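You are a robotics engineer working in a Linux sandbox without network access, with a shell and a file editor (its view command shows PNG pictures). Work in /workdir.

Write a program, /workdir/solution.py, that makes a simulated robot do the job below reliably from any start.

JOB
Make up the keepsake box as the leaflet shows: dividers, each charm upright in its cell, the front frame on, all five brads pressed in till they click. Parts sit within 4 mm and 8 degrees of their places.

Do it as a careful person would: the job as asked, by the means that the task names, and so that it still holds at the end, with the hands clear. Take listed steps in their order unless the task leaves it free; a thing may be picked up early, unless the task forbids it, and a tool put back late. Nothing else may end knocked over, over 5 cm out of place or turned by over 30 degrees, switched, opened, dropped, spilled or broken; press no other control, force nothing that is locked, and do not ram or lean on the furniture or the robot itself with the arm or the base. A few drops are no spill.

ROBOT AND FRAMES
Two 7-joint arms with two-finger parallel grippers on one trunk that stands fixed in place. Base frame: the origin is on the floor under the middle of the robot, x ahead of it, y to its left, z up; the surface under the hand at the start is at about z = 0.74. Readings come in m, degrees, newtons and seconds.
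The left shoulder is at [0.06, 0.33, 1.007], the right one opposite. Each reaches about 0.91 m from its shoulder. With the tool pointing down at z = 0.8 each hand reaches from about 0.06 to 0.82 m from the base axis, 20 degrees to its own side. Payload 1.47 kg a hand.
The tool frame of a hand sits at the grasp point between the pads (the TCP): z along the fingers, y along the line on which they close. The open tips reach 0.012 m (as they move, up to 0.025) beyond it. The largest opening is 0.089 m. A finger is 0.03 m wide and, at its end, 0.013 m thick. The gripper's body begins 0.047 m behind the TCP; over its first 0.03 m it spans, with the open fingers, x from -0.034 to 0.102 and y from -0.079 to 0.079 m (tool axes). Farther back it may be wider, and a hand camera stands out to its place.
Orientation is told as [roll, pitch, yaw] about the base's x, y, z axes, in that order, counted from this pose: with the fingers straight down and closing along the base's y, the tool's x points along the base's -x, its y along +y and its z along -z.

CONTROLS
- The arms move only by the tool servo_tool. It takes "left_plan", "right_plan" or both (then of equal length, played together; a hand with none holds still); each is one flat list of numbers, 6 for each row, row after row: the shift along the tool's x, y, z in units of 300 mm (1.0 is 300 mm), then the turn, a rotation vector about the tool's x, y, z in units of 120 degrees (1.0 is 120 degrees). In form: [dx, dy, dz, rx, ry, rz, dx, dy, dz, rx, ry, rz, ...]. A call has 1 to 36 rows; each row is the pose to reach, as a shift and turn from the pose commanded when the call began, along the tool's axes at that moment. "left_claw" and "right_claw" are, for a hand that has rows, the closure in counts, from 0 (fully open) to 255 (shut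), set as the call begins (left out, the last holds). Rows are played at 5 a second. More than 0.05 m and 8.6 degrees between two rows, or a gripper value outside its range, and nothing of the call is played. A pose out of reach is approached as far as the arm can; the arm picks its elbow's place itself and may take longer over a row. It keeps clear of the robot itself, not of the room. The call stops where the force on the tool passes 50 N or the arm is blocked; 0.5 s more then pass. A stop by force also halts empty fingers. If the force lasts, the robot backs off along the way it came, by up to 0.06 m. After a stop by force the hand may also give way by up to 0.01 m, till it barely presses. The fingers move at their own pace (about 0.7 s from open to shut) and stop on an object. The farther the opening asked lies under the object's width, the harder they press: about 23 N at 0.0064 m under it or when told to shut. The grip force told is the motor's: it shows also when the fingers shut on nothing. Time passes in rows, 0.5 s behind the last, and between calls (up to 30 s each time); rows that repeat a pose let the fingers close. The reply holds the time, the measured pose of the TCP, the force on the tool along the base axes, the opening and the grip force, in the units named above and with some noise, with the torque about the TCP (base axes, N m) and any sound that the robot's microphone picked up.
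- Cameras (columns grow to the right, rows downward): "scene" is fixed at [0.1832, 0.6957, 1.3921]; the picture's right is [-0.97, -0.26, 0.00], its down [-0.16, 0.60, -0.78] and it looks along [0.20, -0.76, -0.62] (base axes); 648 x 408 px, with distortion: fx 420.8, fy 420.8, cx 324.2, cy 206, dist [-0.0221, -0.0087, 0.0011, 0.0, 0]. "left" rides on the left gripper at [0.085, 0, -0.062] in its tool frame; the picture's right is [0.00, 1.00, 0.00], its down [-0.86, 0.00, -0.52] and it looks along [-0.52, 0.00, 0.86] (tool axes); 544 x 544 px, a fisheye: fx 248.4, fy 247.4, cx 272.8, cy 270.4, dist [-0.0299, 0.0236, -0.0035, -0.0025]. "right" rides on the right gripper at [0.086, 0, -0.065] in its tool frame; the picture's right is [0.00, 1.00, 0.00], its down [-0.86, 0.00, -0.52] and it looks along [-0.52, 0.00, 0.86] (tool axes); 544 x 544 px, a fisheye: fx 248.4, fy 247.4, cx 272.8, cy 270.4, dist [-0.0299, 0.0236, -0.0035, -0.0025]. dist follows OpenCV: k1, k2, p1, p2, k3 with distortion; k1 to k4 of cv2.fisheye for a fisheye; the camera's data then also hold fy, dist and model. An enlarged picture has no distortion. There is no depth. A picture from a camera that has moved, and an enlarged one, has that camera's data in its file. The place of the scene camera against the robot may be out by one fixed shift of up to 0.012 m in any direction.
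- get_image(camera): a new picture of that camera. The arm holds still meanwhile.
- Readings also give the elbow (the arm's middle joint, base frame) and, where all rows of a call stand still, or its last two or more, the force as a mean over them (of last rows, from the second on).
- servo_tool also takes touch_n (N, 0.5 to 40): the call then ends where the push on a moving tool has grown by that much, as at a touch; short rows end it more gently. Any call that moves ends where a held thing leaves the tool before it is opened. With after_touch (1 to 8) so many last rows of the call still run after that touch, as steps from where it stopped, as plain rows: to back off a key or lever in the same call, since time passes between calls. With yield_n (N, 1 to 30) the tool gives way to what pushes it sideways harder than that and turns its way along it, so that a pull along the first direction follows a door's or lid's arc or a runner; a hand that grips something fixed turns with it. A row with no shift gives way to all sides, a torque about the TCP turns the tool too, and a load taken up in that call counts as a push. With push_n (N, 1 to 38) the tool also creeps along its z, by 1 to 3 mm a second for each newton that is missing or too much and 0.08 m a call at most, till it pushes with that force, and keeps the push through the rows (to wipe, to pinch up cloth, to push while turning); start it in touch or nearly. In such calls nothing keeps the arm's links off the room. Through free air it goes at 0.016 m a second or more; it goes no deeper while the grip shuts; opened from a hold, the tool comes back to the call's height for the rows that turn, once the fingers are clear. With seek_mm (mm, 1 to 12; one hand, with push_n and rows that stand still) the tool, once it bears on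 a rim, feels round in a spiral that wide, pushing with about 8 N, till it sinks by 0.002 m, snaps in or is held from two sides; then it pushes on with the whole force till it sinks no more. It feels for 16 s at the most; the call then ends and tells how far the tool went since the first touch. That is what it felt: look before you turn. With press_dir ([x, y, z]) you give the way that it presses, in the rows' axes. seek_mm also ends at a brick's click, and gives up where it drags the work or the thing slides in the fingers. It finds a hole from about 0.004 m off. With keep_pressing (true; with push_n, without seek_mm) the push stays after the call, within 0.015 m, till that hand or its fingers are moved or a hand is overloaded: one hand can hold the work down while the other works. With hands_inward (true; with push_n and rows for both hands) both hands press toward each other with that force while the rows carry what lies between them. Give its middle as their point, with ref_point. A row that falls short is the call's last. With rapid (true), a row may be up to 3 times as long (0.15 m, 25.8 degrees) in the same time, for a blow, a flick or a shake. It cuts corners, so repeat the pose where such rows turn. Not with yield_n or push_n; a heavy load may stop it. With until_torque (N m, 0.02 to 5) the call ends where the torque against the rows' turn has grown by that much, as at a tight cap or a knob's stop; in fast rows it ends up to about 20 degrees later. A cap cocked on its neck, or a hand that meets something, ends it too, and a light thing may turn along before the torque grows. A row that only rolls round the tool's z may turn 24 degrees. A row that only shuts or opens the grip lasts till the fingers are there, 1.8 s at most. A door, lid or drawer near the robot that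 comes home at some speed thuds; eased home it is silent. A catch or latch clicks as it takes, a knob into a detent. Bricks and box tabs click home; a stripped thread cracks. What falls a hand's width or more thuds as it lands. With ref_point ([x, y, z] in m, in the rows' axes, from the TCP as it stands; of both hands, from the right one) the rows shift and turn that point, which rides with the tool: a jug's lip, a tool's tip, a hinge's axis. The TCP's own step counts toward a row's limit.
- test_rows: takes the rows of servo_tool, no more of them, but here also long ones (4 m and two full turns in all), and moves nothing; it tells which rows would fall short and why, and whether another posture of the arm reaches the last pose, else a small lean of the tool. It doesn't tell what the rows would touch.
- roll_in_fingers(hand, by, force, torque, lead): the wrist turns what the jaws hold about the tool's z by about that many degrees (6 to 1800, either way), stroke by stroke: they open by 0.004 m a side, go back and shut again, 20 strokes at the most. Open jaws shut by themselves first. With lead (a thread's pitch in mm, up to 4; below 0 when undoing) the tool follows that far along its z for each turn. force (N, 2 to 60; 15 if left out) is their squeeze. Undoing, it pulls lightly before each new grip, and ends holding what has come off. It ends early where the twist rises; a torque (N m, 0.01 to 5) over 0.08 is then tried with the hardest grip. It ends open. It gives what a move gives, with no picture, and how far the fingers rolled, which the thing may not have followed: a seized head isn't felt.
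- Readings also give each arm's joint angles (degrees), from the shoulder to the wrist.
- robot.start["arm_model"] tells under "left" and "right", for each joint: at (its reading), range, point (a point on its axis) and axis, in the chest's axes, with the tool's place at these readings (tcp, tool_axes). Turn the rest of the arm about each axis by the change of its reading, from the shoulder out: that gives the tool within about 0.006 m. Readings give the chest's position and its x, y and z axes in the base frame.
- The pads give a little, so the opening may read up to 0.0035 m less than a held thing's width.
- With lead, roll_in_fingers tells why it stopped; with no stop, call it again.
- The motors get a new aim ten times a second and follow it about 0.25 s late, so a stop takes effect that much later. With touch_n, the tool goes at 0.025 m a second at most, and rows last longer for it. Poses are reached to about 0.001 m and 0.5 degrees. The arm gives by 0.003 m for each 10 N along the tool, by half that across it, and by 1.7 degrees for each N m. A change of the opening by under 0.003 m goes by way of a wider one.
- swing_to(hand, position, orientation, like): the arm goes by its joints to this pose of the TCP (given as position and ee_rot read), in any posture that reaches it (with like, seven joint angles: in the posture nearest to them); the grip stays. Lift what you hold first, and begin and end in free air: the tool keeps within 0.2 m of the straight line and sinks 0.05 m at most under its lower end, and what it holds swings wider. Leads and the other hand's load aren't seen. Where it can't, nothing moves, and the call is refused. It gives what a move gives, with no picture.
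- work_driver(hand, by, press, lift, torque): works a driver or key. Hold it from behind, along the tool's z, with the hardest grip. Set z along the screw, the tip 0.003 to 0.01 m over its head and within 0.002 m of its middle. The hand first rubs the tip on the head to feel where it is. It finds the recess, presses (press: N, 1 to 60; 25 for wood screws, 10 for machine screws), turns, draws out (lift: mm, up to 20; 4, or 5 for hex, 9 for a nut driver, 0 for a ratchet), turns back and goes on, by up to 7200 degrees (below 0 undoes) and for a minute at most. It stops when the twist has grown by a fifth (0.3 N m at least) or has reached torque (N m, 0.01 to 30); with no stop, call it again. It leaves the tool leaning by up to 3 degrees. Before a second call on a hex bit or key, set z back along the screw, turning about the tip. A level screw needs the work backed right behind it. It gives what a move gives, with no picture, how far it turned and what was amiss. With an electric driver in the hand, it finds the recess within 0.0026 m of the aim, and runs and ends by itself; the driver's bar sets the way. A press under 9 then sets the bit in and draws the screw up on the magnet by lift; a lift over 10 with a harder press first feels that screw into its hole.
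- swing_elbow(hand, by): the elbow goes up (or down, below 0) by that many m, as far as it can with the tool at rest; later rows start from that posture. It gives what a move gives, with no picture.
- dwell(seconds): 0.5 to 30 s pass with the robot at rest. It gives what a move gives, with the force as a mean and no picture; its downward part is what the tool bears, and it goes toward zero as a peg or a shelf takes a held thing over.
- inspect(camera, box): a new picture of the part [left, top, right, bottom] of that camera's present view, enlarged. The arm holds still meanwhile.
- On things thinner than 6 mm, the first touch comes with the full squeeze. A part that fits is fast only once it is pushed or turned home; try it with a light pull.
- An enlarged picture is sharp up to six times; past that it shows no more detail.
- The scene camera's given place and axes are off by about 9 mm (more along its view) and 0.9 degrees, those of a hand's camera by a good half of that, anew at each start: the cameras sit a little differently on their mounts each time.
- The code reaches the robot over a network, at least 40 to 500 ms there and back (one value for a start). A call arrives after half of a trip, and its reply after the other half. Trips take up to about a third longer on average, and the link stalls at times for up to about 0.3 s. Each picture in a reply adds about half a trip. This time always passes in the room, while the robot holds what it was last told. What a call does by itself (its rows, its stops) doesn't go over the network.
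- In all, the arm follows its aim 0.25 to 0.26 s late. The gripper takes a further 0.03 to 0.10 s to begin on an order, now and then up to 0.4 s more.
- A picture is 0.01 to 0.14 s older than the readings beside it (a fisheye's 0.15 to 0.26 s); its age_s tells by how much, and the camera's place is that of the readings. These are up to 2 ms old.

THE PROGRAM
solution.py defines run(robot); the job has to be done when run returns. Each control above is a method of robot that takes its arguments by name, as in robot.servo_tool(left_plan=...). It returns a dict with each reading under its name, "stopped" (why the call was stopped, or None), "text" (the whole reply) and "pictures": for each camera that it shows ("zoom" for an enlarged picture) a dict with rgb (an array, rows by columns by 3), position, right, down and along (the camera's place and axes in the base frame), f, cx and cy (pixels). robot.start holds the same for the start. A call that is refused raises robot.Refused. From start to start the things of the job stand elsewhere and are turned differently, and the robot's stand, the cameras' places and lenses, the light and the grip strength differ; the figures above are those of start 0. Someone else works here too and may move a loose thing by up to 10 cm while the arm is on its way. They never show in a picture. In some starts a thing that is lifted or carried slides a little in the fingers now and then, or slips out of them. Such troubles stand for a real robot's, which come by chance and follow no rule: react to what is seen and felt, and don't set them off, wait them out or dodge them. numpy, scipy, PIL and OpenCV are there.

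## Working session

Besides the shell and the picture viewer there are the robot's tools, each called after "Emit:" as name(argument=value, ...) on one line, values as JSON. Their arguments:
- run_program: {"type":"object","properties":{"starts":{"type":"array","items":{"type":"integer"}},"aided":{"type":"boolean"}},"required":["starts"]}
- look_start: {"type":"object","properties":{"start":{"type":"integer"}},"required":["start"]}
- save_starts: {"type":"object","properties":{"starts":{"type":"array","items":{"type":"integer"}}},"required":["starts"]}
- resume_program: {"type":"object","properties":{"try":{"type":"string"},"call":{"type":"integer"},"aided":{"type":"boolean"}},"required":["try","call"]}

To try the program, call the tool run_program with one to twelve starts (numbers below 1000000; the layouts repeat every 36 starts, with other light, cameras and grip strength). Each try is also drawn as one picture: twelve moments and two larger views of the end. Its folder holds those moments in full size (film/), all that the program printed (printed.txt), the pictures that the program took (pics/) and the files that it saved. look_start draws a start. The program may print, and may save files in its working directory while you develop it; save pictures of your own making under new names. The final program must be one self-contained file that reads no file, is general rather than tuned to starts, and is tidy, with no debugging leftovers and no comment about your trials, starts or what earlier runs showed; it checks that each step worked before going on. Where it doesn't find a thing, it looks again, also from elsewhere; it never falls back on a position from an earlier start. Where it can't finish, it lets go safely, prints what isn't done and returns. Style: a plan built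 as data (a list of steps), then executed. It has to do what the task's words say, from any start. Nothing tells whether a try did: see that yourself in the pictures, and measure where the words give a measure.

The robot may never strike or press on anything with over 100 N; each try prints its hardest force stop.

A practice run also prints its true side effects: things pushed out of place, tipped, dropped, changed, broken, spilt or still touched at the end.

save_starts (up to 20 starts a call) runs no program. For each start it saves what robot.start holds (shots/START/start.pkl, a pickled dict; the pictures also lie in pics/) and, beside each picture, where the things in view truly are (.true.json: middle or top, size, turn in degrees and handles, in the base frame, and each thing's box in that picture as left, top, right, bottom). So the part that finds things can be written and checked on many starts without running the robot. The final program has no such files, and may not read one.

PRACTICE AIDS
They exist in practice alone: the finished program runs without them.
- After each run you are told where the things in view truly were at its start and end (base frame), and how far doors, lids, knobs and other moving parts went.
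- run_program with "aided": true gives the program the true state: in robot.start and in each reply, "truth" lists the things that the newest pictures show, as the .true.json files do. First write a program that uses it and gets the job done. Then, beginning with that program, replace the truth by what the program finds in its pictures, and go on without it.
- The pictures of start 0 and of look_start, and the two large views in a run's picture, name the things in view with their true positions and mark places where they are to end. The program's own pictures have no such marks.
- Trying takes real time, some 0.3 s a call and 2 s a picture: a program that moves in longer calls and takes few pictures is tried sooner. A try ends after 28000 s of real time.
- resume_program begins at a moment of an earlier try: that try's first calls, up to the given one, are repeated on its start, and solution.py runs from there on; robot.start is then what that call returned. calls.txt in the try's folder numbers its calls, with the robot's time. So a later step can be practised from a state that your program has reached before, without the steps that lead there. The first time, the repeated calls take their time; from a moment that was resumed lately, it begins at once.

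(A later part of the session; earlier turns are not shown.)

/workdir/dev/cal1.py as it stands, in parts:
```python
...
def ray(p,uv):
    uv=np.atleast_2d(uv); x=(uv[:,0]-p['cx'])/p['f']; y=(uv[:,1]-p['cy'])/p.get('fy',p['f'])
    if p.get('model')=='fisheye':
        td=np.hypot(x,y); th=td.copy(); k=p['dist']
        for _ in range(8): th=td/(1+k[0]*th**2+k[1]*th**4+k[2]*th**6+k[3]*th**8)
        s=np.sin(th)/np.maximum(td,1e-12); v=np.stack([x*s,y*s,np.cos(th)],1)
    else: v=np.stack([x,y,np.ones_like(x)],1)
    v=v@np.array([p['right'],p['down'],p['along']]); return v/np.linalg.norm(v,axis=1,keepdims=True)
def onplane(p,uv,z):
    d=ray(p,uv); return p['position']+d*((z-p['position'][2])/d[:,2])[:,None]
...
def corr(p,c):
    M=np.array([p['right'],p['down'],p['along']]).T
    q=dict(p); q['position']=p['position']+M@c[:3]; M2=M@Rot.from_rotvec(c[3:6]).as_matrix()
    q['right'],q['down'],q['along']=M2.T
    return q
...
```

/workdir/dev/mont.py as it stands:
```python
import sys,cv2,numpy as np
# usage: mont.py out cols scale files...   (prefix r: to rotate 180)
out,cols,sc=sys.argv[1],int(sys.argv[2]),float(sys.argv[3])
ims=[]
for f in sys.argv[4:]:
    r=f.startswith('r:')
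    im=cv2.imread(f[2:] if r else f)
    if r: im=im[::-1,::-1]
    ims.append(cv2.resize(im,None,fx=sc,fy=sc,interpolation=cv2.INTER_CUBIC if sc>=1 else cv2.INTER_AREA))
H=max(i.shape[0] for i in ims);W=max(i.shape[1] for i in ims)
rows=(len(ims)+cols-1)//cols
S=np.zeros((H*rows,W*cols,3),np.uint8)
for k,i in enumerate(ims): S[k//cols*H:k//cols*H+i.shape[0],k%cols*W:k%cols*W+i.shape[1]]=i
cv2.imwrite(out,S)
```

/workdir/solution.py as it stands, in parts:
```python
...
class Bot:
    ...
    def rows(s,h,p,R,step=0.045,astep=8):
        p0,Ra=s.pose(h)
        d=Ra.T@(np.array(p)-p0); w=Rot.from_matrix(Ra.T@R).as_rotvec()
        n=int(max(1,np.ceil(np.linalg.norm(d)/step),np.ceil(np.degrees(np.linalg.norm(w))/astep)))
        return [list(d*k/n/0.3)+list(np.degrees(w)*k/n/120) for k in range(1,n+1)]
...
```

```bash
cd /workdir; mkdir -p src; cat > src/a_base.py <<'E'
"""Makes up the keepsake box: dividers, charms, front frame and brads, in the leaflet's order.

Lengths are in metres. Poses are 4 x 4 matrices in the base frame. A part's own frame has its origin in the middle of
its underside (a brad's: under its head) and, once the part is in the box, the box's axes: x toward the hanger, z up.
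"""
import itertools
from dataclasses import dataclass, field

import cv2
import numpy as np
from scipy.optimize import least_squares
from scipy.spatial.transform import Rotation

MM = 0.001
UP = np.array([0.0, 0.0, 1.0])


class Trouble(Exception):
    """An action did not work out; the step that it belongs to may be tried again."""


# ---------------------------------------------------------------------------------------------------------- geometry

def pose(position=(0, 0, 0), rotation=None):
    matrix = np.eye(4)
    matrix[:3, 3] = position
    if rotation is not None:
        matrix[:3, :3] = rotation
    return matrix


def turn(axis, degrees):
    """The rotation about the named axis, as a pose."""
    return pose(rotation=Rotation.from_euler(axis, degrees, degrees=True).as_matrix())


def shift(x=0.0, y=0.0, z=0.0):
    return pose((x, y, z))


def nudge(vector):
    """The pose for a shift and a rotation vector (radians)."""
    return pose(vector[:3], Rotation.from_rotvec(vector[3:6]).as_matrix())


def inverse(matrix):
    return pose(-matrix[:3, :3].T @ matrix[:3, 3], matrix[:3, :3].T)


def apply(matrix, points):
    return np.asarray(points, float) @ matrix[:3, :3].T + matrix[:3, 3]


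def unit(vectors):
    vectors = np.asarray(vectors, float)
    return vectors / np.maximum(np.linalg.norm(vectors, axis=-1, keepdims=True), 1e-12)


def gap(first, second):
    """How far two poses are apart: metres and degrees."""
    angle = Rotation.from_matrix(first[:3, :3].T @ second[:3, :3]).magnitude()
    return np.linalg.norm(first[:3, 3] - second[:3, 3]), np.degrees(angle)


def lean(matrix):
    """The angle in degrees between a pose's z axis and the vertical."""
    return np.degrees(np.arccos(np.clip(matrix[2, 2], -1, 1)))


def heading(matrix):
    return np.degrees(np.arctan2(matrix[1, 0] - matrix[0, 1], matrix[0, 0] + matrix[1, 1]))


def between(first, second, share):
    rotation = Rotation.from_matrix(first[:3, :3].T @ second[:3, :3]).as_rotvec()
    return pose(first[:3, 3] + share * (second[:3, 3] - first[:3, 3]),
                first[:3, :3] @ Rotation.from_rotvec(share * rotation).as_matrix())


def raised(matrix, height):
    return shift(z=height) @ matrix


@dataclass
class Block:
    """A cuboid: the pose of its middle and its half sizes."""
    pose: np.ndarray
    half: np.ndarray

    def moved(self, matrix):
        return Block(matrix @ self.pose, self.half)

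    def corners(self):
        return apply(self.pose, np.array(list(itertools.product((-1, 1), repeat=3))) * self.half)

    def distance(self, points):
        """The signed distance of points from the surface."""
        excess = np.abs((points - self.pose[:3, 3]) @ self.pose[:3, :3]) - self.half
        return np.linalg.norm(np.maximum(excess, 0), axis=-1) + np.minimum(excess.max(axis=-1), 0)

    def hides(self, points, eye, margin=0.0):
        """Whether the cuboid, grown by the margin, lies between each point and the eye."""
        start = (points - self.pose[:3, 3]) @ self.pose[:3, :3]
        way = (eye - points) @ self.pose[:3, :3]
        way = np.where(np.abs(way) < 1e-9, 1e-9, way)
        near, far = (-self.half - margin - start) / way, (self.half + margin - start) / way
        enter, leave = np.minimum(near, far).max(axis=-1), np.maximum(near, far).min(axis=-1)
        return (enter < leave) & (leave > 0) & (enter < 1)


def block(x, y, z):
    """The cuboid with these ranges, given in millimetres."""
    ranges = np.sort(np.array([x, y, z], float), axis=1) * MM
    return Block(pose(ranges.mean(axis=1)), (ranges[:, 1] - ranges[:, 0]) / 2)


E
cat > src/b_camera.py <<'E'
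# ----------------------------------------------------------------------------------------------------------- pictures

class View:
    """A picture with its camera. The mount is the correction of the camera's given pose."""

    def __init__(self, picture, mount=None, tool=None, blockers=()):
        self.picture, self.tool, self.blockers = picture, tool, list(blockers)
        self.rgb = np.ascontiguousarray(picture["rgb"])
        axes = np.array([picture["right"], picture["down"], picture["along"]], float).T
        self.given = pose(picture["position"], Rotation.from_matrix(axes).as_matrix())
        self.focal = np.array([picture["f"], picture.get("fy", picture["f"])])
        self.centre = np.array([picture["cx"], picture["cy"]])
        self.fisheye = picture.get("model") == "fisheye"
        self.dist = picture.get("dist")
        self.size = np.array(self.rgb.shape[1::-1])
        self.remount(np.eye(4) if mount is None else mount)

    def remount(self, mount):
        self.pose = self.given @ mount
        self.eye = self.pose[:3, 3]

    def _bend(self, angle):
        return 1 + sum(k * angle ** (2 * n + 2) for n, k in enumerate(self.dist))

    def project(self, points):
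        local = (np.asarray(points, float) - self.eye) @ self.pose[:3, :3]
        side, depth = local[..., :2], local[..., 2:]
        if self.fisheye:
            radius = np.maximum(np.linalg.norm(side, axis=-1, keepdims=True), 1e-12)
            angle = np.arctan2(radius, depth)
            flat = side / radius * angle * self._bend(np.minimum(angle, 1.4))
        else:
            flat = side / np.maximum(depth, 1e-3)
        return flat * self.focal + self.centre

    def rays(self, pixels):
        flat = (np.asarray(pixels, float) - self.centre) / self.focal
        if self.fisheye:
            bent = angle = np.maximum(np.linalg.norm(flat, axis=-1, keepdims=True), 1e-12)
            for _ in range(6):
                angle = bent / self._bend(np.minimum(angle, 1.4))
            local = np.concatenate([flat / bent * np.sin(angle), np.cos(angle)], axis=-1)
        else:
            local = np.concatenate([flat, np.ones_like(flat[..., :1])], axis=-1)
        return unit(local) @ self.pose[:3, :3].T

    def on_level(self, pixels, height):
        """Where the pixels' rays meet the level plane at that height."""
        rays = self.rays(pixels)
        return self.eye + rays * (height - self.eye[2]) / np.minimum(rays[..., 2:], -1e-6)

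    def shows(self, points, border=4):
        """Whether the points lie in the picture and are not behind the hand."""
        points = np.asarray(points, float)
        pixels = self.project(points)
        seen = ((pixels >= border) & (pixels < self.size - 1 - border)).all(axis=-1)
        if self.fisheye:
            seen &= np.linalg.norm(pixels - self.centre, axis=-1) < self.size.min() / 2 - 8 - border
        for blocker in self.blockers:
            seen &= ~blocker.hides(points, self.eye)
        return seen

    def sample(self, pixels, image=None):
        """The image's values at an (n, m, 2) array of pixels."""
        image = self.rgb if image is None else image
        return cv2.remap(image, np.asarray(pixels, np.float32), None, cv2.INTER_LINEAR,
                         borderMode=cv2.BORDER_REPLICATE)


class Chart:
    """A true-to-scale grid on the xy plane of a pose. Rows run against x and columns against y."""

    def __init__(self, plane, half, step):
        self.plane, self.step = plane, step
        self.reach = np.round(np.broadcast_to(half, 2) / step).astype(int)
        self.shape = tuple(2 * self.reach + 1)
        self.points = self.point(np.stack(np.indices(self.shape), axis=-1))

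    def point(self, cells):
        flat = (self.reach - np.asarray(cells, float)) * self.step
        return apply(self.plane, np.concatenate([flat, np.zeros_like(flat[..., :1])], axis=-1))

    def draw(self, view, image=None):
        return view.sample(view.project(self.points), image).astype(np.float32)


E
cat > src/c_arm.py <<'E'
# --------------------------------------------------------------------------------------------------------------- arms

TOOL_DOWN = np.diag([-1.0, 1.0, -1.0, 1.0])
CAMERA = np.array([0.085, 0.0, -0.062])
CAMERA_AIM = unit([-0.52, 0.0, 0.86])
WIDEST = 0.089
OPENINGS = np.array([0.0, 7.7, 18.7, 32.8, 46.9, 68.2, 88.8]) * MM
CLAW_COUNTS = np.array([251, 230, 200, 160, 120, 60, 0])
TIP_REACH = np.array([25.0, 25.2, 25.3, 24.7, 23.4, 19.4, 12.2]) * MM


def tip_reach(opening):
    """How far the fingertips reach beyond the TCP."""
    return float(np.interp(opening, OPENINGS, TIP_REACH))


def hand_blocks(opening):
    """The fingers, their links and the gripper's body, in the tool frame."""
    inner, tip = opening / 2 / MM, tip_reach(opening) / MM
    blocks = [block((-34, 34), (-60, 60), (-150, -47))]
    for side in (-1, 1):
        blocks.append(block((-15, 15), (side * inner, side * (inner + 13)), (tip - 40, tip)))
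        blocks.append(block((-19, 19), (side * inner, side * (inner + 35)), (-70, tip - 36)))
    return blocks


def hand_balls(opening):
    """Balls (x, y, z, radius in the tool frame) that enclose the hand, its camera and the wrist."""
    inner, tip = opening / 2 / MM, tip_reach(opening) / MM
    balls = [(0, 0, -z, 50) for z in (100, 150, 200, 250)]
    balls += [(85, 0, -64, 24), (62, 0, -95, 22), (40, 0, -125, 22), (-50, 0, -135, 30)]
    for side in (-1, 1):
        balls += [(x, side * (inner + y), tip - z, 0.5) for x in (-14.5, -7, 0, 7, 14.5) for y in (0.5, 6.5, 12.5)
                  for z in (0.5, 7, 14, 26)]
        balls += [(0, side * (inner + 15), tip - 52, 20), (0, side * 48, -78, 32)]
    return np.array(balls) * MM


class Kinematics:
    """An arm's joints, for many postures at once."""

    def __init__(self, model, chest):
        self.zero, self.limits = np.radians(model["at"]), np.radians(model["range"])
        self.points = apply(chest, model["point"])
        self.axes = unit(model["axis"]) @ chest[:3, :3].T
        self.tool = chest @ pose(model["tcp"], Rotation.from_matrix(np.array(model["tool_axes"]).T).as_matrix())
        self.shoulder = self.points[0]

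    def forward(self, joints):
        """The tool's poses, and each joint's point and axis."""
        chain = np.tile(np.eye(4), (len(joints), 1, 1))
        points, axes = [], []
        for point, axis, angle in zip(self.points, self.axes, (joints - self.zero).T):
            points.append(chain[:, :3, :3] @ point + chain[:, :3, 3])
            axes.append(chain[:, :3, :3] @ axis)
            link = np.tile(np.eye(4), (len(joints), 1, 1))
            link[:, :3, :3] = Rotation.from_rotvec(angle[:, None] * axis).as_matrix()
            link[:, :3, 3] = point - link[:, :3, :3] @ point
            chain = chain @ link
        return chain @ self.tool, np.stack(points, axis=1), np.stack(axes, axis=1)

    def solve(self, targets):
        """Elbow-up postures for the tool poses, and how many degrees each keeps from a limit (below 0: no reach)."""
        targets = np.asarray(targets)
        wrist = targets[:, :3, 3] - 0.25 * targets[:, :3, 2] - self.shoulder
        joints = np.tile(np.radians([0.0, 10, 0, 115, 0, 55, 0]), (len(targets), 1))
        joints[:, 0] = np.arctan2(wrist[:, 1], wrist[:, 0]) * self.axes[0, 2]
        tool, _, axes = self.forward(joints)
        joints[:, 6] = np.arctan2((np.cross(tool[:, :3, 0], targets[:, :3, 0]) * axes[:, 6]).sum(axis=1),
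                                  (tool[:, :3, 0] * targets[:, :3, 0]).sum(axis=1))
        ease = np.array([1, 1, 0.05, 1, 0.5, 1, 1])
        for _ in range(40):
            tool, points, axes = self.forward(joints)
            twist = Rotation.from_matrix(targets[:, :3, :3] @ tool[:, :3, :3].transpose(0, 2, 1)).as_rotvec()
            error = np.concatenate([targets[:, :3, 3] - tool[:, :3, 3], 0.3 * twist], axis=1)
            reached = np.linalg.norm(error, axis=1) < 0.5 * MM
            if reached.all():
                break
            slopes = np.concatenate([np.cross(axes, tool[:, None, :3, 3] - points), 0.3 * axes], axis=2)
            weighted = slopes * ease[:, None]
            system = weighted.transpose(0, 2, 1) @ slopes + 2e-4 * np.eye(6)
            step = (weighted @ np.linalg.solve(system, error[..., None]))[..., 0]
            joints += step * np.minimum(1, 0.35 / np.maximum(np.abs(step).max(axis=1, keepdims=True), 1e-9))
        joints[:, 6] = (joints[:, 6] + np.pi) % (2 * np.pi) - np.pi
        room = np.degrees(np.minimum(joints - self.limits[:, 0], self.limits[:, 1] - joints))
        room[:, 3] = np.minimum(room[:, 3], np.degrees(joints[:, 3]) - 35)
        room[:, 4] = 80 - np.degrees(np.abs(joints[:, 4]))
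        return joints, np.where(reached, room.min(axis=1), -1.0)


E
cat > dev/k1.py <<'E'
import sys,pickle,time
exec(open('src/a_base.py').read()+open('src/b_camera.py').read()+open('src/c_arm.py').read())
d=pickle.load(open('shots/0/start.pkl','rb'))
chest=pose(d['chest position'],np.array(d['chest axes']).T)
np.set_printoptions(precision=3,suppress=True,linewidth=150)
for h in ['left','right']:
    K=Kinematics(d['arm_model'][h],chest)
    T=[pose([0.44,0.03,0.85])@turn('z',90)@TOOL_DOWN,pose([0.45,0,0.9])@turn('z',90)@TOOL_DOWN,pose([0.28,0.34,0.8])@turn('z',180)@TOOL_DOWN]
    t=time.time();q,m=K.solve(T);print(np.degrees(q),m,time.time()-t)
    if h=='left':
        q=np.radians([[34.2,11.7,4.2,123.1,-1.2,45.3,-50.9],[5.8,-90.8,-50.7,146.7,-56.3,111.0,68.7]]); print(K.forward(q)[0][:,:3,3])
    for tilt in [0,-10,-20,-30,-40,-50,20,40]:
        r=np.arange(0.15,0.95,0.005)
        q,m=K.solve([pose(K.shoulder*[1,1,0]+[x,0,0.785])@turn('y',tilt)@turn('z',90)@TOOL_DOWN for x in r])
        print(tilt,r[m>3].min(),r[m>3].max(),np.degrees(q[m>3][-1]))
# leaflet geometry by triangulation
E
python3 dev/k1.py
cat > dev/o5.py <<'E'
import sys; sys.path.insert(0,'dev')
from cal1 import *
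c=np.load('dev/c0.npy')
import json
for f,n in [('runs/004_start0/leaf.pkl','t1'),('runs/005_start0/leaf.pkl','t2')]:
    p=corr(pickle.load(open(f,'rb')),c); cv2.imwrite(f'view/{n}.png',p['rgb'][...,::-1])
d=pickle.load(open('shots/0/start.pkl','rb')); cv2.imwrite('view/t3.png',d['pictures']['scene']['rgb'][:,:544,::-1])
E
python3 dev/o5.py; python3 dev/mont.py view/a.png 3 1 view/t{1,2,3}.png
```

```text
[[ 38.285  11.634  -0.    123.176  -0.001  45.198 -51.708]
 [ 40.231  11.768  -0.    113.794   0.     54.446 -49.762]
 [ -2.619 -33.628  -0.002 177.953   0.     35.683  -2.613]] [57.824 67.206  3.047] 0.010434389114379883
[[0.44  0.03  0.85 ]
 [0.103 0.599 0.953]]
0 0.22500000000000006 0.7150000000000005 [  0.001  67.013   0.001  42.464  -0.002  70.531 -89.994]
-10 0.27000000000000013 0.7600000000000006 [  0.001  70.302   0.001  39.206  -0.003  60.501 -89.994]
-20 0.30500000000000016 0.7950000000000006 [  0.001  70.603   0.001  42.6    -0.004  46.806 -89.992]
-30 0.3350000000000002 0.8300000000000006 [  0.001  75.183   0.001  39.112  -0.005  35.713 -89.991]
-40 0.3450000000000002 0.8500000000000006 [  0.001  75.969   0.     43.621  -0.009  20.418 -89.987]
-50 0.3300000000000002 0.8650000000000007 [  0.     79.767  -0.002  43.278  -0.015   6.964 -89.98 ]
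20 0.15 0.6250000000000004 [  0.001  65.754   0.001  42.946  -0.001  91.309 -89.995]
40 0.15 0.5400000000000004 [  0.001  68.487   0.001  41.224   0.    110.298 -89.995]
[[ 43.457  18.172   0.    113.911  -0.001  47.917 133.458]
 [ 40.242  11.765   0.    113.799  -0.001  54.436 130.242]
 [ 71.825  61.286   0.     50.432  -0.008  68.271  71.825]] [41.542 44.758 15.432] 0.004658699035644531
0 0.22500000000000006 0.7150000000000005 [ 0.004 67.02   0.    42.444 -0.009 70.536 90.003]
-10 0.27000000000000013 0.7600000000000006 [ 0.004 70.318  0.    39.17  -0.01  60.513 90.004]
-20 0.30500000000000016 0.7950000000000006 [ 0.004 70.619  0.    42.563 -0.01  46.818 90.005]
-30 0.3350000000000002 0.8300000000000006 [ 0.004 75.212 -0.    39.052 -0.012 35.736 90.007]
-40 0.3450000000000002 0.8500000000000006 [ 0.004 75.995 -0.001 43.567 -0.015 20.438 90.011]
-50 0.3300000000000002 0.8650000000000007 [ 0.004 79.799 -0.004 43.212 -0.019  6.989 90.017]
20 0.15 0.6250000000000004 [ 0.004 65.753  0.    42.938 -0.007 91.31  90.002]
40 0.15 0.5400000000000004 [  0.004  68.482   0.     41.22   -0.007 110.298  90.002]
```

View /workdir/view/a.png

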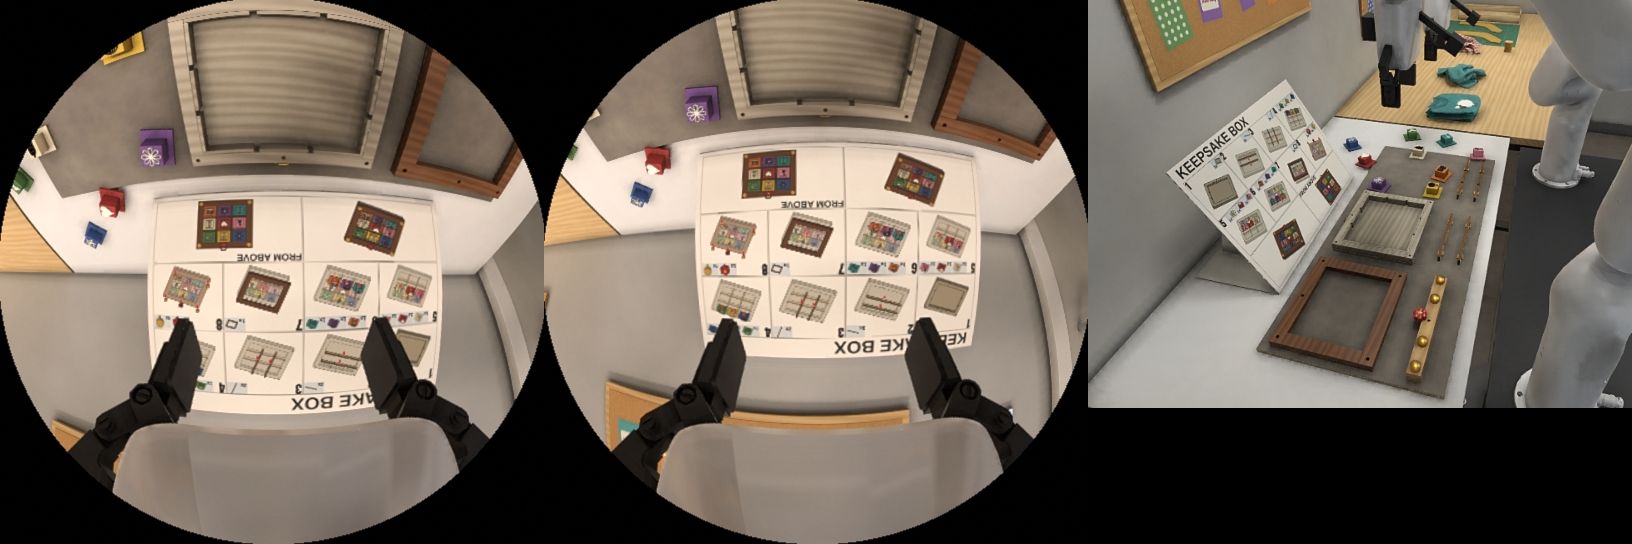

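```bash
cd /workdir; cat > dev/o6.py <<'E'
import sys; sys.path.insert(0,'dev')
from cal1 import *
np.set_printoptions(precision=4,suppress=True)
c=np.load('dev/c0.npy')
p1=corr(pickle.load(open('runs/004_start0/leaf.pkl','rb')),c);p2=corr(pickle.load(open('runs/005_start0/leaf.pkl','rb')),c)
sc=pickle.load(open('shots/0/start.pkl','rb'))['pictures']['scene']
def tri(obs):
    A=np.zeros((3,3));b=np.zeros(3)
    for p,uv in obs:
        d=ray(dict(p,model=p.get('model') if p.get('model')=='fisheye' else None),np.array(uv,float))[0]; M=np.eye(3)-np.outer(d,d); A+=M;b+=M@np.array(p['position'])
    return np.linalg.solve(A,b)
B=np.array([0.439,0.005,0])
print('bottom',onplane(p1,np.array([[156,199.],[433,199]]),0.742)-B,onplane(p2,np.array([[702-544,151.],[974-544,155]]),0.742)-B)
print('top',tri([(p2,(981-544,347)),(sc,(1167-1088,168))])-B, tri([(p2,(700-544,345)),(sc,(1285-1088,80))])-B)
print('wall',onplane(p1,np.array([[100,272.],[460,274]]),0.74)-B)
print('table left',onplane(p1,np.array([[477,274.]]),0.74)-B,'right',onplane(p1,np.array([[72,271.]]),0.74)-B)
D='runs/006_start0/'
p=corr(pickle.load(open(D+'br0z.pkl','rb')),c)
k=544/490
def uv(x,y): return np.array([543-(x-535)*k,543-y*k])
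print('mat corner',onplane(p,uv(689,78),0.749)-B,'table edge',onplane(p,uv(630,250),0.74)-B)
print('strip',[ (onplane(p,uv(*a),0.771)-B)[0] for a in [(750,69),(791,69),(738,473),(794,473),(768,238)]])
p2=corr(pickle.load(open(D+'br2z.pkl','rb')),c)
def uv2(x,y): return np.array([543-(x-1070)*k,543-y*k])
print('strip hole',tri([(p,uv(768.5,238)),(p2,uv2(1282,230))])-B)
print('flower top',tri([(p,uv(806,241)),(p2,uv2(1309,125))])-B)
E
python3 dev/o6.py
```

```text
bottom [[ 0.1573 -0.1804  0.742 ]
 [ 0.1427  0.2365  0.742 ]] [[ 0.1525 -0.1774  0.742 ]
 [ 0.1426  0.2369  0.742 ]]
top [0.2728 0.2451 1.0158] [ 0.3022 -0.1892  0.9956]
wall [[ 0.3582 -0.4221  0.74  ]
 [ 0.3591  0.4634  0.74  ]]
table left [[0.3594 0.5349 0.74  ]] right [[ 0.3551 -0.5261  0.74  ]]
mat corner [[-0.2097  0.3603  0.749 ]] table edge [[-0.2363  0.2471  0.74  ]]
strip [array([-0.1693,  0.3479,  0.771 ]), array([-0.1455,  0.348 ,  0.771 ]), array([-0.1687,  0.1368,  0.771 ]), array([-0.1454,  0.1369,  0.771 ]), array([-0.1575,  0.2422,  0.771 ])]
strip hole [-0.1573  0.242   0.7714]
flower top [-0.1392  0.2367  0.7816]
```

```bash
cd /workdir; cat > src/d_hand.py <<'E'
class Hand:
    """One arm with its gripper and camera. All hands share one dict of the newest readings."""

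    def __init__(self, robot, name, readings):
        self.robot, self.name, self.readings = robot, name, readings
        chest = pose(readings["chest position"], Rotation.from_matrix(np.array(readings["chest axes"]).T).as_matrix())
        self.arm = Kinematics(readings["arm_model"][name], chest)
        self.mount = np.eye(4)
        self.aim = self.tool
        self.claw = 0

    def read(self, what):
        return self.readings[f"{self.name}_{what}"]

    @property
    def tool(self):
        return pose(self.read("position")) @ turn("xyz", self.read("ee_rot")) @ TOOL_DOWN

    @property
    def joints(self):
        return np.radians(self.read("joint angles"))

    @property
    def opening(self):
        return self.read("width")

    def call(self, control, **arguments):
        try:
            reply = getattr(self.robot, control)(**arguments)
        except self.robot.Refused as refusal:
            raise Trouble(f"{control} was refused: {refusal}") from None
        self.readings.update(reply)
        return reply

    def play(self, poses, **options):
        """Goes through the poses, a row for each. Gives the last reply; its "stopped" tells of a stop."""
        for first in range(0, len(poses), 36):
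            plan = []
            for target in poses[first:first + 36]:
                step = inverse(self.aim) @ target
                plan += [*(step[:3, 3] / 0.3), *(Rotation.from_matrix(step[:3, :3]).as_rotvec(degrees=True) / 120)]
            reply = self.call("servo_tool", **{f"{self.name}_plan": [float(value) for value in plan],
                                               f"{self.name}_claw": self.claw}, **options)
            self.aim = self._commanded(poses[first:first + 36], reply["stopped"], "push_n" in options)
            if reply["stopped"]:
                break
        return reply

    def _commanded(self, poses, stopped, pushed):
        """The pose that the controller holds after a call, from which the next rows count."""
        aim, tool = poses[-1].copy(), self.tool
        if stopped:
            stretch = [between(a, b, share) for a, b in zip([self.aim, *poses], poses) for share in np.linspace(0, 1, 21)]
            aim = min(stretch, key=lambda option: np.linalg.norm(option[:3, 3] - tool[:3, 3]))
        elif pushed:
            aim[2, 3] = tool[2, 3]
        distance, angle = gap(aim, tool)
        return aim if distance < 6 * MM and angle < 2.5 else tool

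    def rows_to(self, target, pace=0.03, start=None):
        start = self.aim if start is None else start
        distance, angle = gap(start, target)
        count = int(max(1, np.ceil(distance / pace), np.ceil(angle / 7)))
        return [between(start, target, (row + 1) / count) for row in range(count)]

    def glide(self, target, pace=0.03, **options):
        """Goes to the pose on a straight line, by the pace each row."""
        return self.play(self.rows_to(target, pace) + [target], **options)

    def swing(self, target, joints):
        angles = Rotation.from_matrix((target @ TOOL_DOWN)[:3, :3]).as_euler("xyz", degrees=True)
        reply = self.call("swing_to", hand=self.name, position=target[:3, 3].tolist(), orientation=angles.tolist(),
                          like=np.degrees(joints).tolist())
        self.aim = self.tool if reply["stopped"] else target
        return reply

    def set_opening(self, opening):
        """Sets the opening that the fingers take with the next rows."""
        self.claw = 255 if opening <= 0 else int(round(np.interp(opening, OPENINGS, CLAW_COUNTS)))

    def grip(self, opening, rows=3):
        self.set_opening(opening)
        return self.play([self.aim] * rows)

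    def _view(self, picture):
        tool = self.tool
        return View(picture, self.mount, tool, [solid.moved(tool) for solid in hand_blocks(self.opening)])

    def look(self):
        return self._view(self.call("get_image", camera=self.name)["pictures"][self.name])

    def look_closely(self, points):
        """An enlarged picture of the part of the view that holds the points."""
        lens = self.robot.start["pictures"][self.name]
        start_tool = pose(self.robot.start[f"{self.name}_position"]) @ turn(
            "xyz", self.robot.start[f"{self.name}_ee_rot"]) @ TOOL_DOWN
        wide = View(lens, self.mount)
        pixels = wide.project(apply(start_tool @ inverse(self.tool), points))
        low, high = pixels.min(axis=0), pixels.max(axis=0)
        half = np.clip((high - low).max() / 2 + 8, 45, 170)
        middle = np.clip((low + high) / 2, half + 20, wide.size - half - 20)
        box = [int(value) for value in (*(middle - half), *(middle + half))]
        return self._view(self.call("inspect", camera=self.name, box=box)["pictures"]["zoom"])


E
cat > dev/ex6.py <<'E'
import pickle
np.set_printoptions(precision=4,suppress=True,linewidth=150)
def save(v,name):
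    pickle.dump(dict(v.picture,tool=v.tool,mount=inverse(v.given)@v.pose),open(name+'.pkl','wb'))
def T(x,y,z,yaw=0,tilt=0): return pose([x,y,z])@turn('z',yaw)@turn('y',tilt)@TOOL_DOWN
def go(h,t):
    q,m=h.arm.solve([t]); return h.swing(t,q[0])
def say(h,tag,rep=None):
    print(tag,h.read('position'),h.read('ee_rot'),'w',h.opening,'F',h.read('ft_force'),'T',h.read('wrist_torque'),'g',h.read('gripper_force'),'|',rep['text'].split('time:')[0][:400] if rep else '', [ (k,v) for k,v in (rep or {}).items() if 'sound' in k])
def tr(rep,name):
    print('   truth',[(t['centre'],t['yaw'],t['tilt'],t['foot_top_z']) for t in rep['truth'] if t['name']==name])
def run(robot):
    rd=dict(robot.start); L=Hand(robot,'left',rd); R=Hand(robot,'right',rd)
    L.mount=nudge([-0.0056,-0.0018,-0.0147,*np.radians([-0.25,0.14,-0.15])])
    bx,by=0.439,0.0055
    go(L,T(0.32,0.58,1.05,90))
    # calibration views for the right camera
    for i,(d,y,t) in enumerate([(0.26,90,10),(0.26,180,25),(0.26,270,10),(0.28,350,10),(0.28,70,-12)]):
        o=T(0,0,0,y,t); o[:3,3]=np.array([bx,by,0.771])-o[:3,:3]@(CAMERA+CAMERA_AIM*d); go(R,o); R.play([R.aim]); save(R.look(),f'cr{i}')
    # floor height
    R.set_opening(0.0); go(R,T(bx,by,0.83,90)); R.grip(0)
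    say(R,'floor',R.glide(T(bx,by,0.775,90),0.003,touch_n=2))
    R.glide(T(bx,by,0.83,90))
    for k,(x0,xs) in enumerate([(0.299,0.0244),(0.257,-0.0244)]):
        R.set_opening(0.02); go(R,T(x0,-0.23,0.85,90)); R.play([R.aim]*2)
        save(R.look_closely([[x0,-0.32,0.763],[x0,-0.14,0.763]]),f'dv{k}')
        R.glide(T(x0,-0.23,0.778,90),0.015); say(R,'at')
        say(R,'grip',R.grip(0))
        R.glide(T(x0,-0.23,0.82,90),0.01); say(R,'lift')
        R.glide(T(bx+xs,by,0.82,90)); R.glide(T(bx+xs,by,0.804,90),0.005); say(R,'over')
        save(R.look(),f'dh{k}'); tr(rd,'long divider')
        save(R.look_closely([[bx+xs,by-0.09,0.775]]),f'dhz{k}')
        say(R,'down',R.glide(T(bx+xs,by,0.782,90),0.002,touch_n=4))
        if R.tool[2,3]>0.79:
            rep=R.play([R.aim]*5,push_n=8,seek_mm=2); say(R,'seek',rep); print(rep['text'])
        say(R,'open',R.grip(0.014))
        R.glide(raised(R.aim,0.08)); save(R.look(),f'da{k}'); tr(rd,'long divider')
    # charm
    R.set_opening(0.045); go(R,T(0.365,-0.155,0.86,90)); R.play([R.aim]*2)
    save(R.look_closely([[0.365,-0.155,0.765]]),'c0')
    R.glide(T(0.365,-0.155,0.783,90),0.015); say(R,'grip',R.grip(0))
    R.glide(T(0.365,-0.155,0.83,90),0.015); say(R,'lift')
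    save(R.look_closely([[0.365,-0.155,0.81]]),'c1')
    R.glide(T(bx+0.0488,by,0.83,90));
    say(R,'down',R.glide(T(bx+0.0488,by,0.785,90),0.003,touch_n=3))
    say(R,'open',R.grip(0.036))
    R.glide(raised(R.aim,0.08)); save(R.look(),f'c2'); tr(rd,'yellow balloon mount')
    go(R,T(0.32,-0.55,1.05,90))
    # frame
    L.set_opening(0.04); go(L,T(0.443,0.248+0.093,0.86,0)); L.play([L.aim]*2)
    L.glide(T(0.443,0.341,0.779,0),0.015); say(L,'grip',L.grip(0))
    L.glide(T(0.443,0.341,0.88,0),0.01); say(L,'lift'); save(L.look(),'f0'); tr(rd,'front frame')
    go(R,T(0.38,-0.02,0.87,90,-45)); R.play([R.aim]); save(R.look(),'f1'); save(R.look_closely([[0.36,0.16,0.86],[0.36,0.3,0.86]]),'f2')
    say(L,'held')
E
cat src/a_base.py src/b_camera.py src/c_arm.py src/d_hand.py dev/ex6.py > solution.py
```

```text
(no output)
```

Emit:
run_program(starts=[0], aided=true)

```text
start 0: the program ran to its end; ended at 116 s after 73 calls; force stops 0; side effects: keep front is still touched; picture: runs/009_start0/film.png
truly, at the start (base frame, m): long divider middle [0.299, -0.23, 0.756], turned -90.0 degrees; long divider middle [0.257, -0.23, 0.756], turned -90.0 degrees; short divider middle [0.299, 0.005, 0.756], turned -90.0 degrees; short divider middle [0.257, 0.005, 0.756], turned -90.0 degrees; blue snowflake mount middle [0.657, -0.338, 0.753], turned -46.0 degrees; yellow balloon mount middle [0.365, -0.155, 0.762], turned -90.0 degrees; green bird mount middle [0.496, -0.438, 0.753], turned 26.0 degrees; pink cat mount middle [0.279, -0.363, 0.76], turned 101.0 degrees; red heart mount middle [0.583, -0.25, 0.758], turned 154.0 degrees; cream birdcage mount middle [0.447, -0.326, 0.762], turned -92.0 degrees; teal key mount middle [0.385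, -0.431, 0.753], turned 43.0 degrees; purple flower mount middle [0.505, -0.142, 0.762], turned 170.0 degrees; orange camera mount middle [0.359, -0.234, 0.762], turned 76.0 degrees; front frame middle [0.443, 0.248, 0.757], turned -90.0 degrees; brass brad middle [0.281, 0.34, 0.766], turned -90.0 degrees; brass brad middle [0.281, 0.293, 0.766], turned -90.0 degrees
truly, at the end (base frame, m): long divider middle [0.463, 0.005, 0.761], turned -90.0 degrees; long divider middle [0.414, 0.005, 0.761], turned -90.0 degrees; short divider middle [0.299, 0.005, 0.756], turned -90.0 degrees; short divider middle [0.257, 0.005, 0.756], turned -90.0 degrees; blue snowflake mount middle [0.657, -0.338, 0.753], turned -46.0 degrees; yellow balloon mount middle [0.487, 0.006, 0.767], turned -91.0 degrees; pink cat mount middle [0.279, -0.363, 0.76], turned 101.0 degrees; red heart mount middle [0.583, -0.25, 0.758], turned 154.0 degrees; teal key mount middle [0.385, -0.431, 0.753], turned 43.0 degrees; purple flower mount middle [0.505, -0.142, 0.762], turned 170.0 degrees; orange camera mount middle [0.359, -0.234, 0.762], turned 76.0 degrees; front frame middle [0.442, 0.247, 0.85], turned -90.0 degrees; brass brad middle [0.281, 0.34, 0.766], turned -90.0 degrees; brass brad middle [0.281, 0.293, 0.766], turned -90.0 degrees; brass brad middle [0.281, 0.199, 0.766], turned -90.0 degrees; brass brad middle [0.281, 0.152, 0.766], turned -90.0 degrees
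, 0.0, 0.01] g 21.7 |  []
   truth [([0.463, 0.005, 0.761], -90.0, 0, [0.754, 0.768]), ([0.415, 0.005, 0.781], -90.0, 1, [0.774, 0.788])]
down [0.4149, 0.0058, 0.799] [0.1, -0.1, 89.9] w 0.0053 F [-0.4, 0.6, 0.1] T [0.04, 0.02, 0.02] g 21.5 |  []
seek [0.4135, 0.005, 0.784] [0.0, 0.1, 90.0] w 0.0051 F [-0.9, -0.3, -0.5] T [0.0, -0.01, 0.01] g 21.3 |  []
time: 73.1
left_position: [0.3196, 0.5802, 1.0498]
left_ee_rot: [0.0, 0.2, 89.8]
left_ft_force: [-0.2, -0.2, 0.0]
left_mean force: [-0.12, -0.05, 0.09]
left_wrist_torque: [-0.01, 0.0, 0.04]
left_width: 0.0888
left_gripper_force: 0.1
left_joint angles: [-40.7, -23.0, -2.8, 125.8, -0.9, 77.3, -133.2]
left_elbow: [0.008, 0.2866, 1.2959]
right_position: [0.4135, 0.005, 0.784]
right_ee_rot: [0.0, 0.1, 90.0]
right_ft_force: [-0.9, -0.3, -0.5]
right_mean force: [-1.36, -0.98, 4.77]
right_wrist_torque: [0.0, -0.01, 0.01]
right_width: 0.0051
right_gripper_force: 21.3
right_joint angles: [32.6, 20.3, 10.9, 124.4, -6.6, 35.8, 138.2]
right_elbow: [0.1812, -0.2411, 1.264]
right joints allow a turn about the tool's z of: [40.0, -350.0]
the right tool went since the first touch: [-0.0012, -0.0008, -0.015]
chest position: [-0.0, 0.0, 1.0068]
chest axes: [[1.0, 0.0, 0.0], [0.0, 1.0, 0.0], [0.0, 0.0, 1.0]]
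stopped in row 5 (right hand): it sank and bears again, or is held from two sides; the commanded pose is now the measured one
open [0.4135, 0.005, 0.784] [0.0, 0.1, 90.0] w 0.0146 F [-0.3, 0.6, 0.6] T [0.01, -0.04, -0.02] g 0.0 |  []
   truth [([0.463, 0.005, 0.761], -90.0, 0, [0.754, 0.768]), ([0.413, 0.005, 0.761], -90.0, 0, [0.754, 0.768])]
grip [0.3652, -0.1557, 0.7821] [-0.2, 0.0, 90.1] w 0.0281 F [0.5, -0.2, -1.0] T [0.0, -0.02, 0.05] g 22.9 |  []
lift [0.3643, -0.1549, 0.83] [-0.2, 0.0, 90.1] w 0.0281 F [-0.6, 0.3, -1.1] T [-0.02, -0.01, -0.04] g 22.8 |  []
down [0.4877, 0.0052, 0.7948] [-0.2, 0.0, 90.1] w 0.0281 F [-0.2, 0.6, 0.6] T [-0.02, -0.02, 0.0] g 23.1 |  []
open [0.4876, 0.0063, 0.7946] [-0.2, 0.0, 90.1] w 0.036 F [-0.4, -0.1, 0.3] T [0.01, -0.01, 0.01] g 0.0 |  []
   truth [([0.487, 0.006, 0.767], -91.0, 0, [0.754, 0.78])]
grip [0.4431, 0.3406, 0.7796] [0.1, 0.0, -0.2] w 0.0236 F [0.2, -0.2, 1.4] T [0.05, -0.37, 0.07] g 22.6 |  []
lift [0.4425, 0.3407, 0.8798] [0.2, 0.0, -0.2] w 0.0236 F [0.4, -0.3, -0.6] T [0.12, 0.0, 0.02] g 23.2 |  []
   truth [([0.442, 0.247, 0.85], -90.0, 2, [0.837, 0.862])]
held [0.4421, 0.3407, 0.8792] [0.0, -0.1, -0.2] w 0.0236 F [0.3, -0.9, -1.1] T [0.12, 0.01, 0.02] g 23.3 |  []
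```

```bash
cd /workdir; cat $(ls -d runs/* | tail -1)/printed.txt | grep -v -E "^(left|right|chest)" | cut -c1-500
```

```text
floor [0.4387, 0.0055, 0.7783] [-0.1, 0.1, 90.2] w 0.0 F [0.4, 0.0, 0.5] T [-0.01, 0.02, 0.01] g 17.7 |  []
at [0.2986, -0.2302, 0.7778] [-0.1, 0.0, 90.2] w 0.0208 F [0.3, -0.2, 0.2] T [0.0, 0.01, -0.02] g 0.2 |  []
grip [0.2985, -0.2302, 0.7778] [-0.1, 0.0, 90.2] w 0.0046 F [-0.7, -0.2, -0.2] T [0.02, -0.01, 0.02] g 21.3 |  []
lift [0.299, -0.2298, 0.8195] [-0.1, 0.0, 90.2] w 0.0046 F [0.7, -0.2, -0.9] T [0.0, 0.0, -0.02] g 21.6 |  []
over [0.4627, 0.0049, 0.8038] [-0.1, 0.0, 90.2] w 0.0046 F [0.1, 0.0, 0.7] T [0.0, -0.01, 0.03] g 21.8 |  []
   truth [([0.463, 0.005, 0.782], -90.0, 0, [0.775, 0.789]), ([0.257, -0.23, 0.756], -90.0, 0, [0.749, 0.763])]
down [0.4636, 0.0057, 0.7975] [-0.1, 0.1, 90.1] w 0.0046 F [-0.3, -0.3, 0.0] T [-0.08, -0.02, -0.02] g 22.0 |  []
seek [0.4624, 0.0045, 0.7828] [0.0, 0.1, 90.1] w 0.0046 F [-0.2, 0.3, 0.6] T [-0.02, 0.03, -0.02] g 21.5 |  []
time: 51.7
the right tool went since the first touch: [-0.0014, -0.0015, -0.0146]
stopped in row 5 (right hand): it sank and bears again, or is held from two sides; the commanded pose is now the measured one
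open [0.4624, 0.0045, 0.7829] [0.0, 0.1, 90.1] w 0.0146 F [-0.2, 0.8, 0.8] T [-0.02, -0.03, 0.02] g 0.2 |  []
   truth [([0.463, 0.005, 0.761], -90.0, 0, [0.754, 0.768]), ([0.257, -0.23, 0.756], -90.0, 0, [0.749, 0.763])]
at [0.2581, -0.2301, 0.7793] [0.1, 0.0, 89.9] w 0.0207 F [-0.1, -0.8, 0.1] T [0.02, -0.02, -0.04] g 0.0 |  []
grip [0.2579, -0.2301, 0.7793] [0.1, 0.0, 90.0] w 0.0053 F [-1.6, -0.2, 0.5] T [0.01, 0.04, 0.01] g 21.7 |  []
lift [0.2575, -0.2294, 0.8214] [0.0, 0.0, 89.9] w 0.0053 F [-0.1, -0.2, -0.3] T [0.01, 0.0, -0.04] g 21.8 |  []
over [0.415, 0.0051, 0.8045] [0.1, 0.0, 89.9] w 0.0053 F [0.1, -0.7, 0.5] T [0.02, 0.0, 0.01] g 21.7 |  []
   truth [([0.463, 0.005, 0.761], -90.0, 0, [0.754, 0.768]), ([0.415, 0.005, 0.781], -90.0, 1, [0.774, 0.788])]
down [0.4149, 0.0058, 0.799] [0.1, -0.1, 89.9] w 0.0053 F [-0.4, 0.6, 0.1] T [0.04, 0.02, 0.02] g 21.5 |  []
seek [0.4135, 0.005, 0.784] [0.0, 0.1, 90.0] w 0.0051 F [-0.9, -0.3, -0.5] T [0.0, -0.01, 0.01] g 21.3 |  []
time: 73.1
the right tool went since the first touch: [-0.0012, -0.0008, -0.015]
stopped in row 5 (right hand): it sank and bears again, or is held from two sides; the commanded pose is now the measured one
open [0.4135, 0.005, 0.784] [0.0, 0.1, 90.0] w 0.0146 F [-0.3, 0.6, 0.6] T [0.01, -0.04, -0.02] g 0.0 |  []
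   truth [([0.463, 0.005, 0.761], -90.0, 0, [0.754, 0.768]), ([0.413, 0.005, 0.761], -90.0, 0, [0.754, 0.768])]
grip [0.3652, -0.1557, 0.7821] [-0.2, 0.0, 90.1] w 0.0281 F [0.5, -0.2, -1.0] T [0.0, -0.02, 0.05] g 22.9 |  []
lift [0.3643, -0.1549, 0.83] [-0.2, 0.0, 90.1] w 0.0281 F [-0.6, 0.3, -1.1] T [-0.02, -0.01, -0.04] g 22.8 |  []
down [0.4877, 0.0052, 0.7948] [-0.2, 0.0, 90.1] w 0.0281 F [-0.2, 0.6, 0.6] T [-0.02, -0.02, 0.0] g 23.1 |  []
open [0.4876, 0.0063, 0.7946] [-0.2, 0.0, 90.1] w 0.036 F [-0.4, -0.1, 0.3] T [0.01, -0.01, 0.01] g 0.0 |  []
   truth [([0.487, 0.006, 0.767], -91.0, 0, [0.754, 0.78])]
grip [0.4431, 0.3406, 0.7796] [0.1, 0.0, -0.2] w 0.0236 F [0.2, -0.2, 1.4] T [0.05, -0.37, 0.07] g 22.6 |  []
lift [0.4425, 0.3407, 0.8798] [0.2, 0.0, -0.2] w 0.0236 F [0.4, -0.3, -0.6] T [0.12, 0.0, 0.02] g 23.2 |  []
   truth [([0.442, 0.247, 0.85], -90.0, 2, [0.837, 0.862])]
held [0.4421, 0.3407, 0.8792] [0.0, -0.1, -0.2] w 0.0236 F [0.3, -0.9, -1.1] T [0.12, 0.01, 0.02] g 23.3 |  []
```

```bash
cd /workdir; cat > dev/pk.py <<'E'
import sys,pickle,cv2,subprocess
# pk.py dir cols scale names...
d=sys.argv[1]; fs=[]
for k,n in enumerate(sys.argv[4:]):
    cv2.imwrite(f'view/t{k}.png',pickle.load(open(f'{d}/{n}.pkl','rb'))['rgb'][::-1,::-1,::-1]); fs.append(f'view/t{k}.png')
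subprocess.run(['python3','dev/mont.py','view/a.png',sys.argv[2],sys.argv[3],*fs])
E
python3 dev/pk.py runs/009_start0 3 0.95 dv0 dh1 c1 c2 f0 f2
```

```text
(no output)
```

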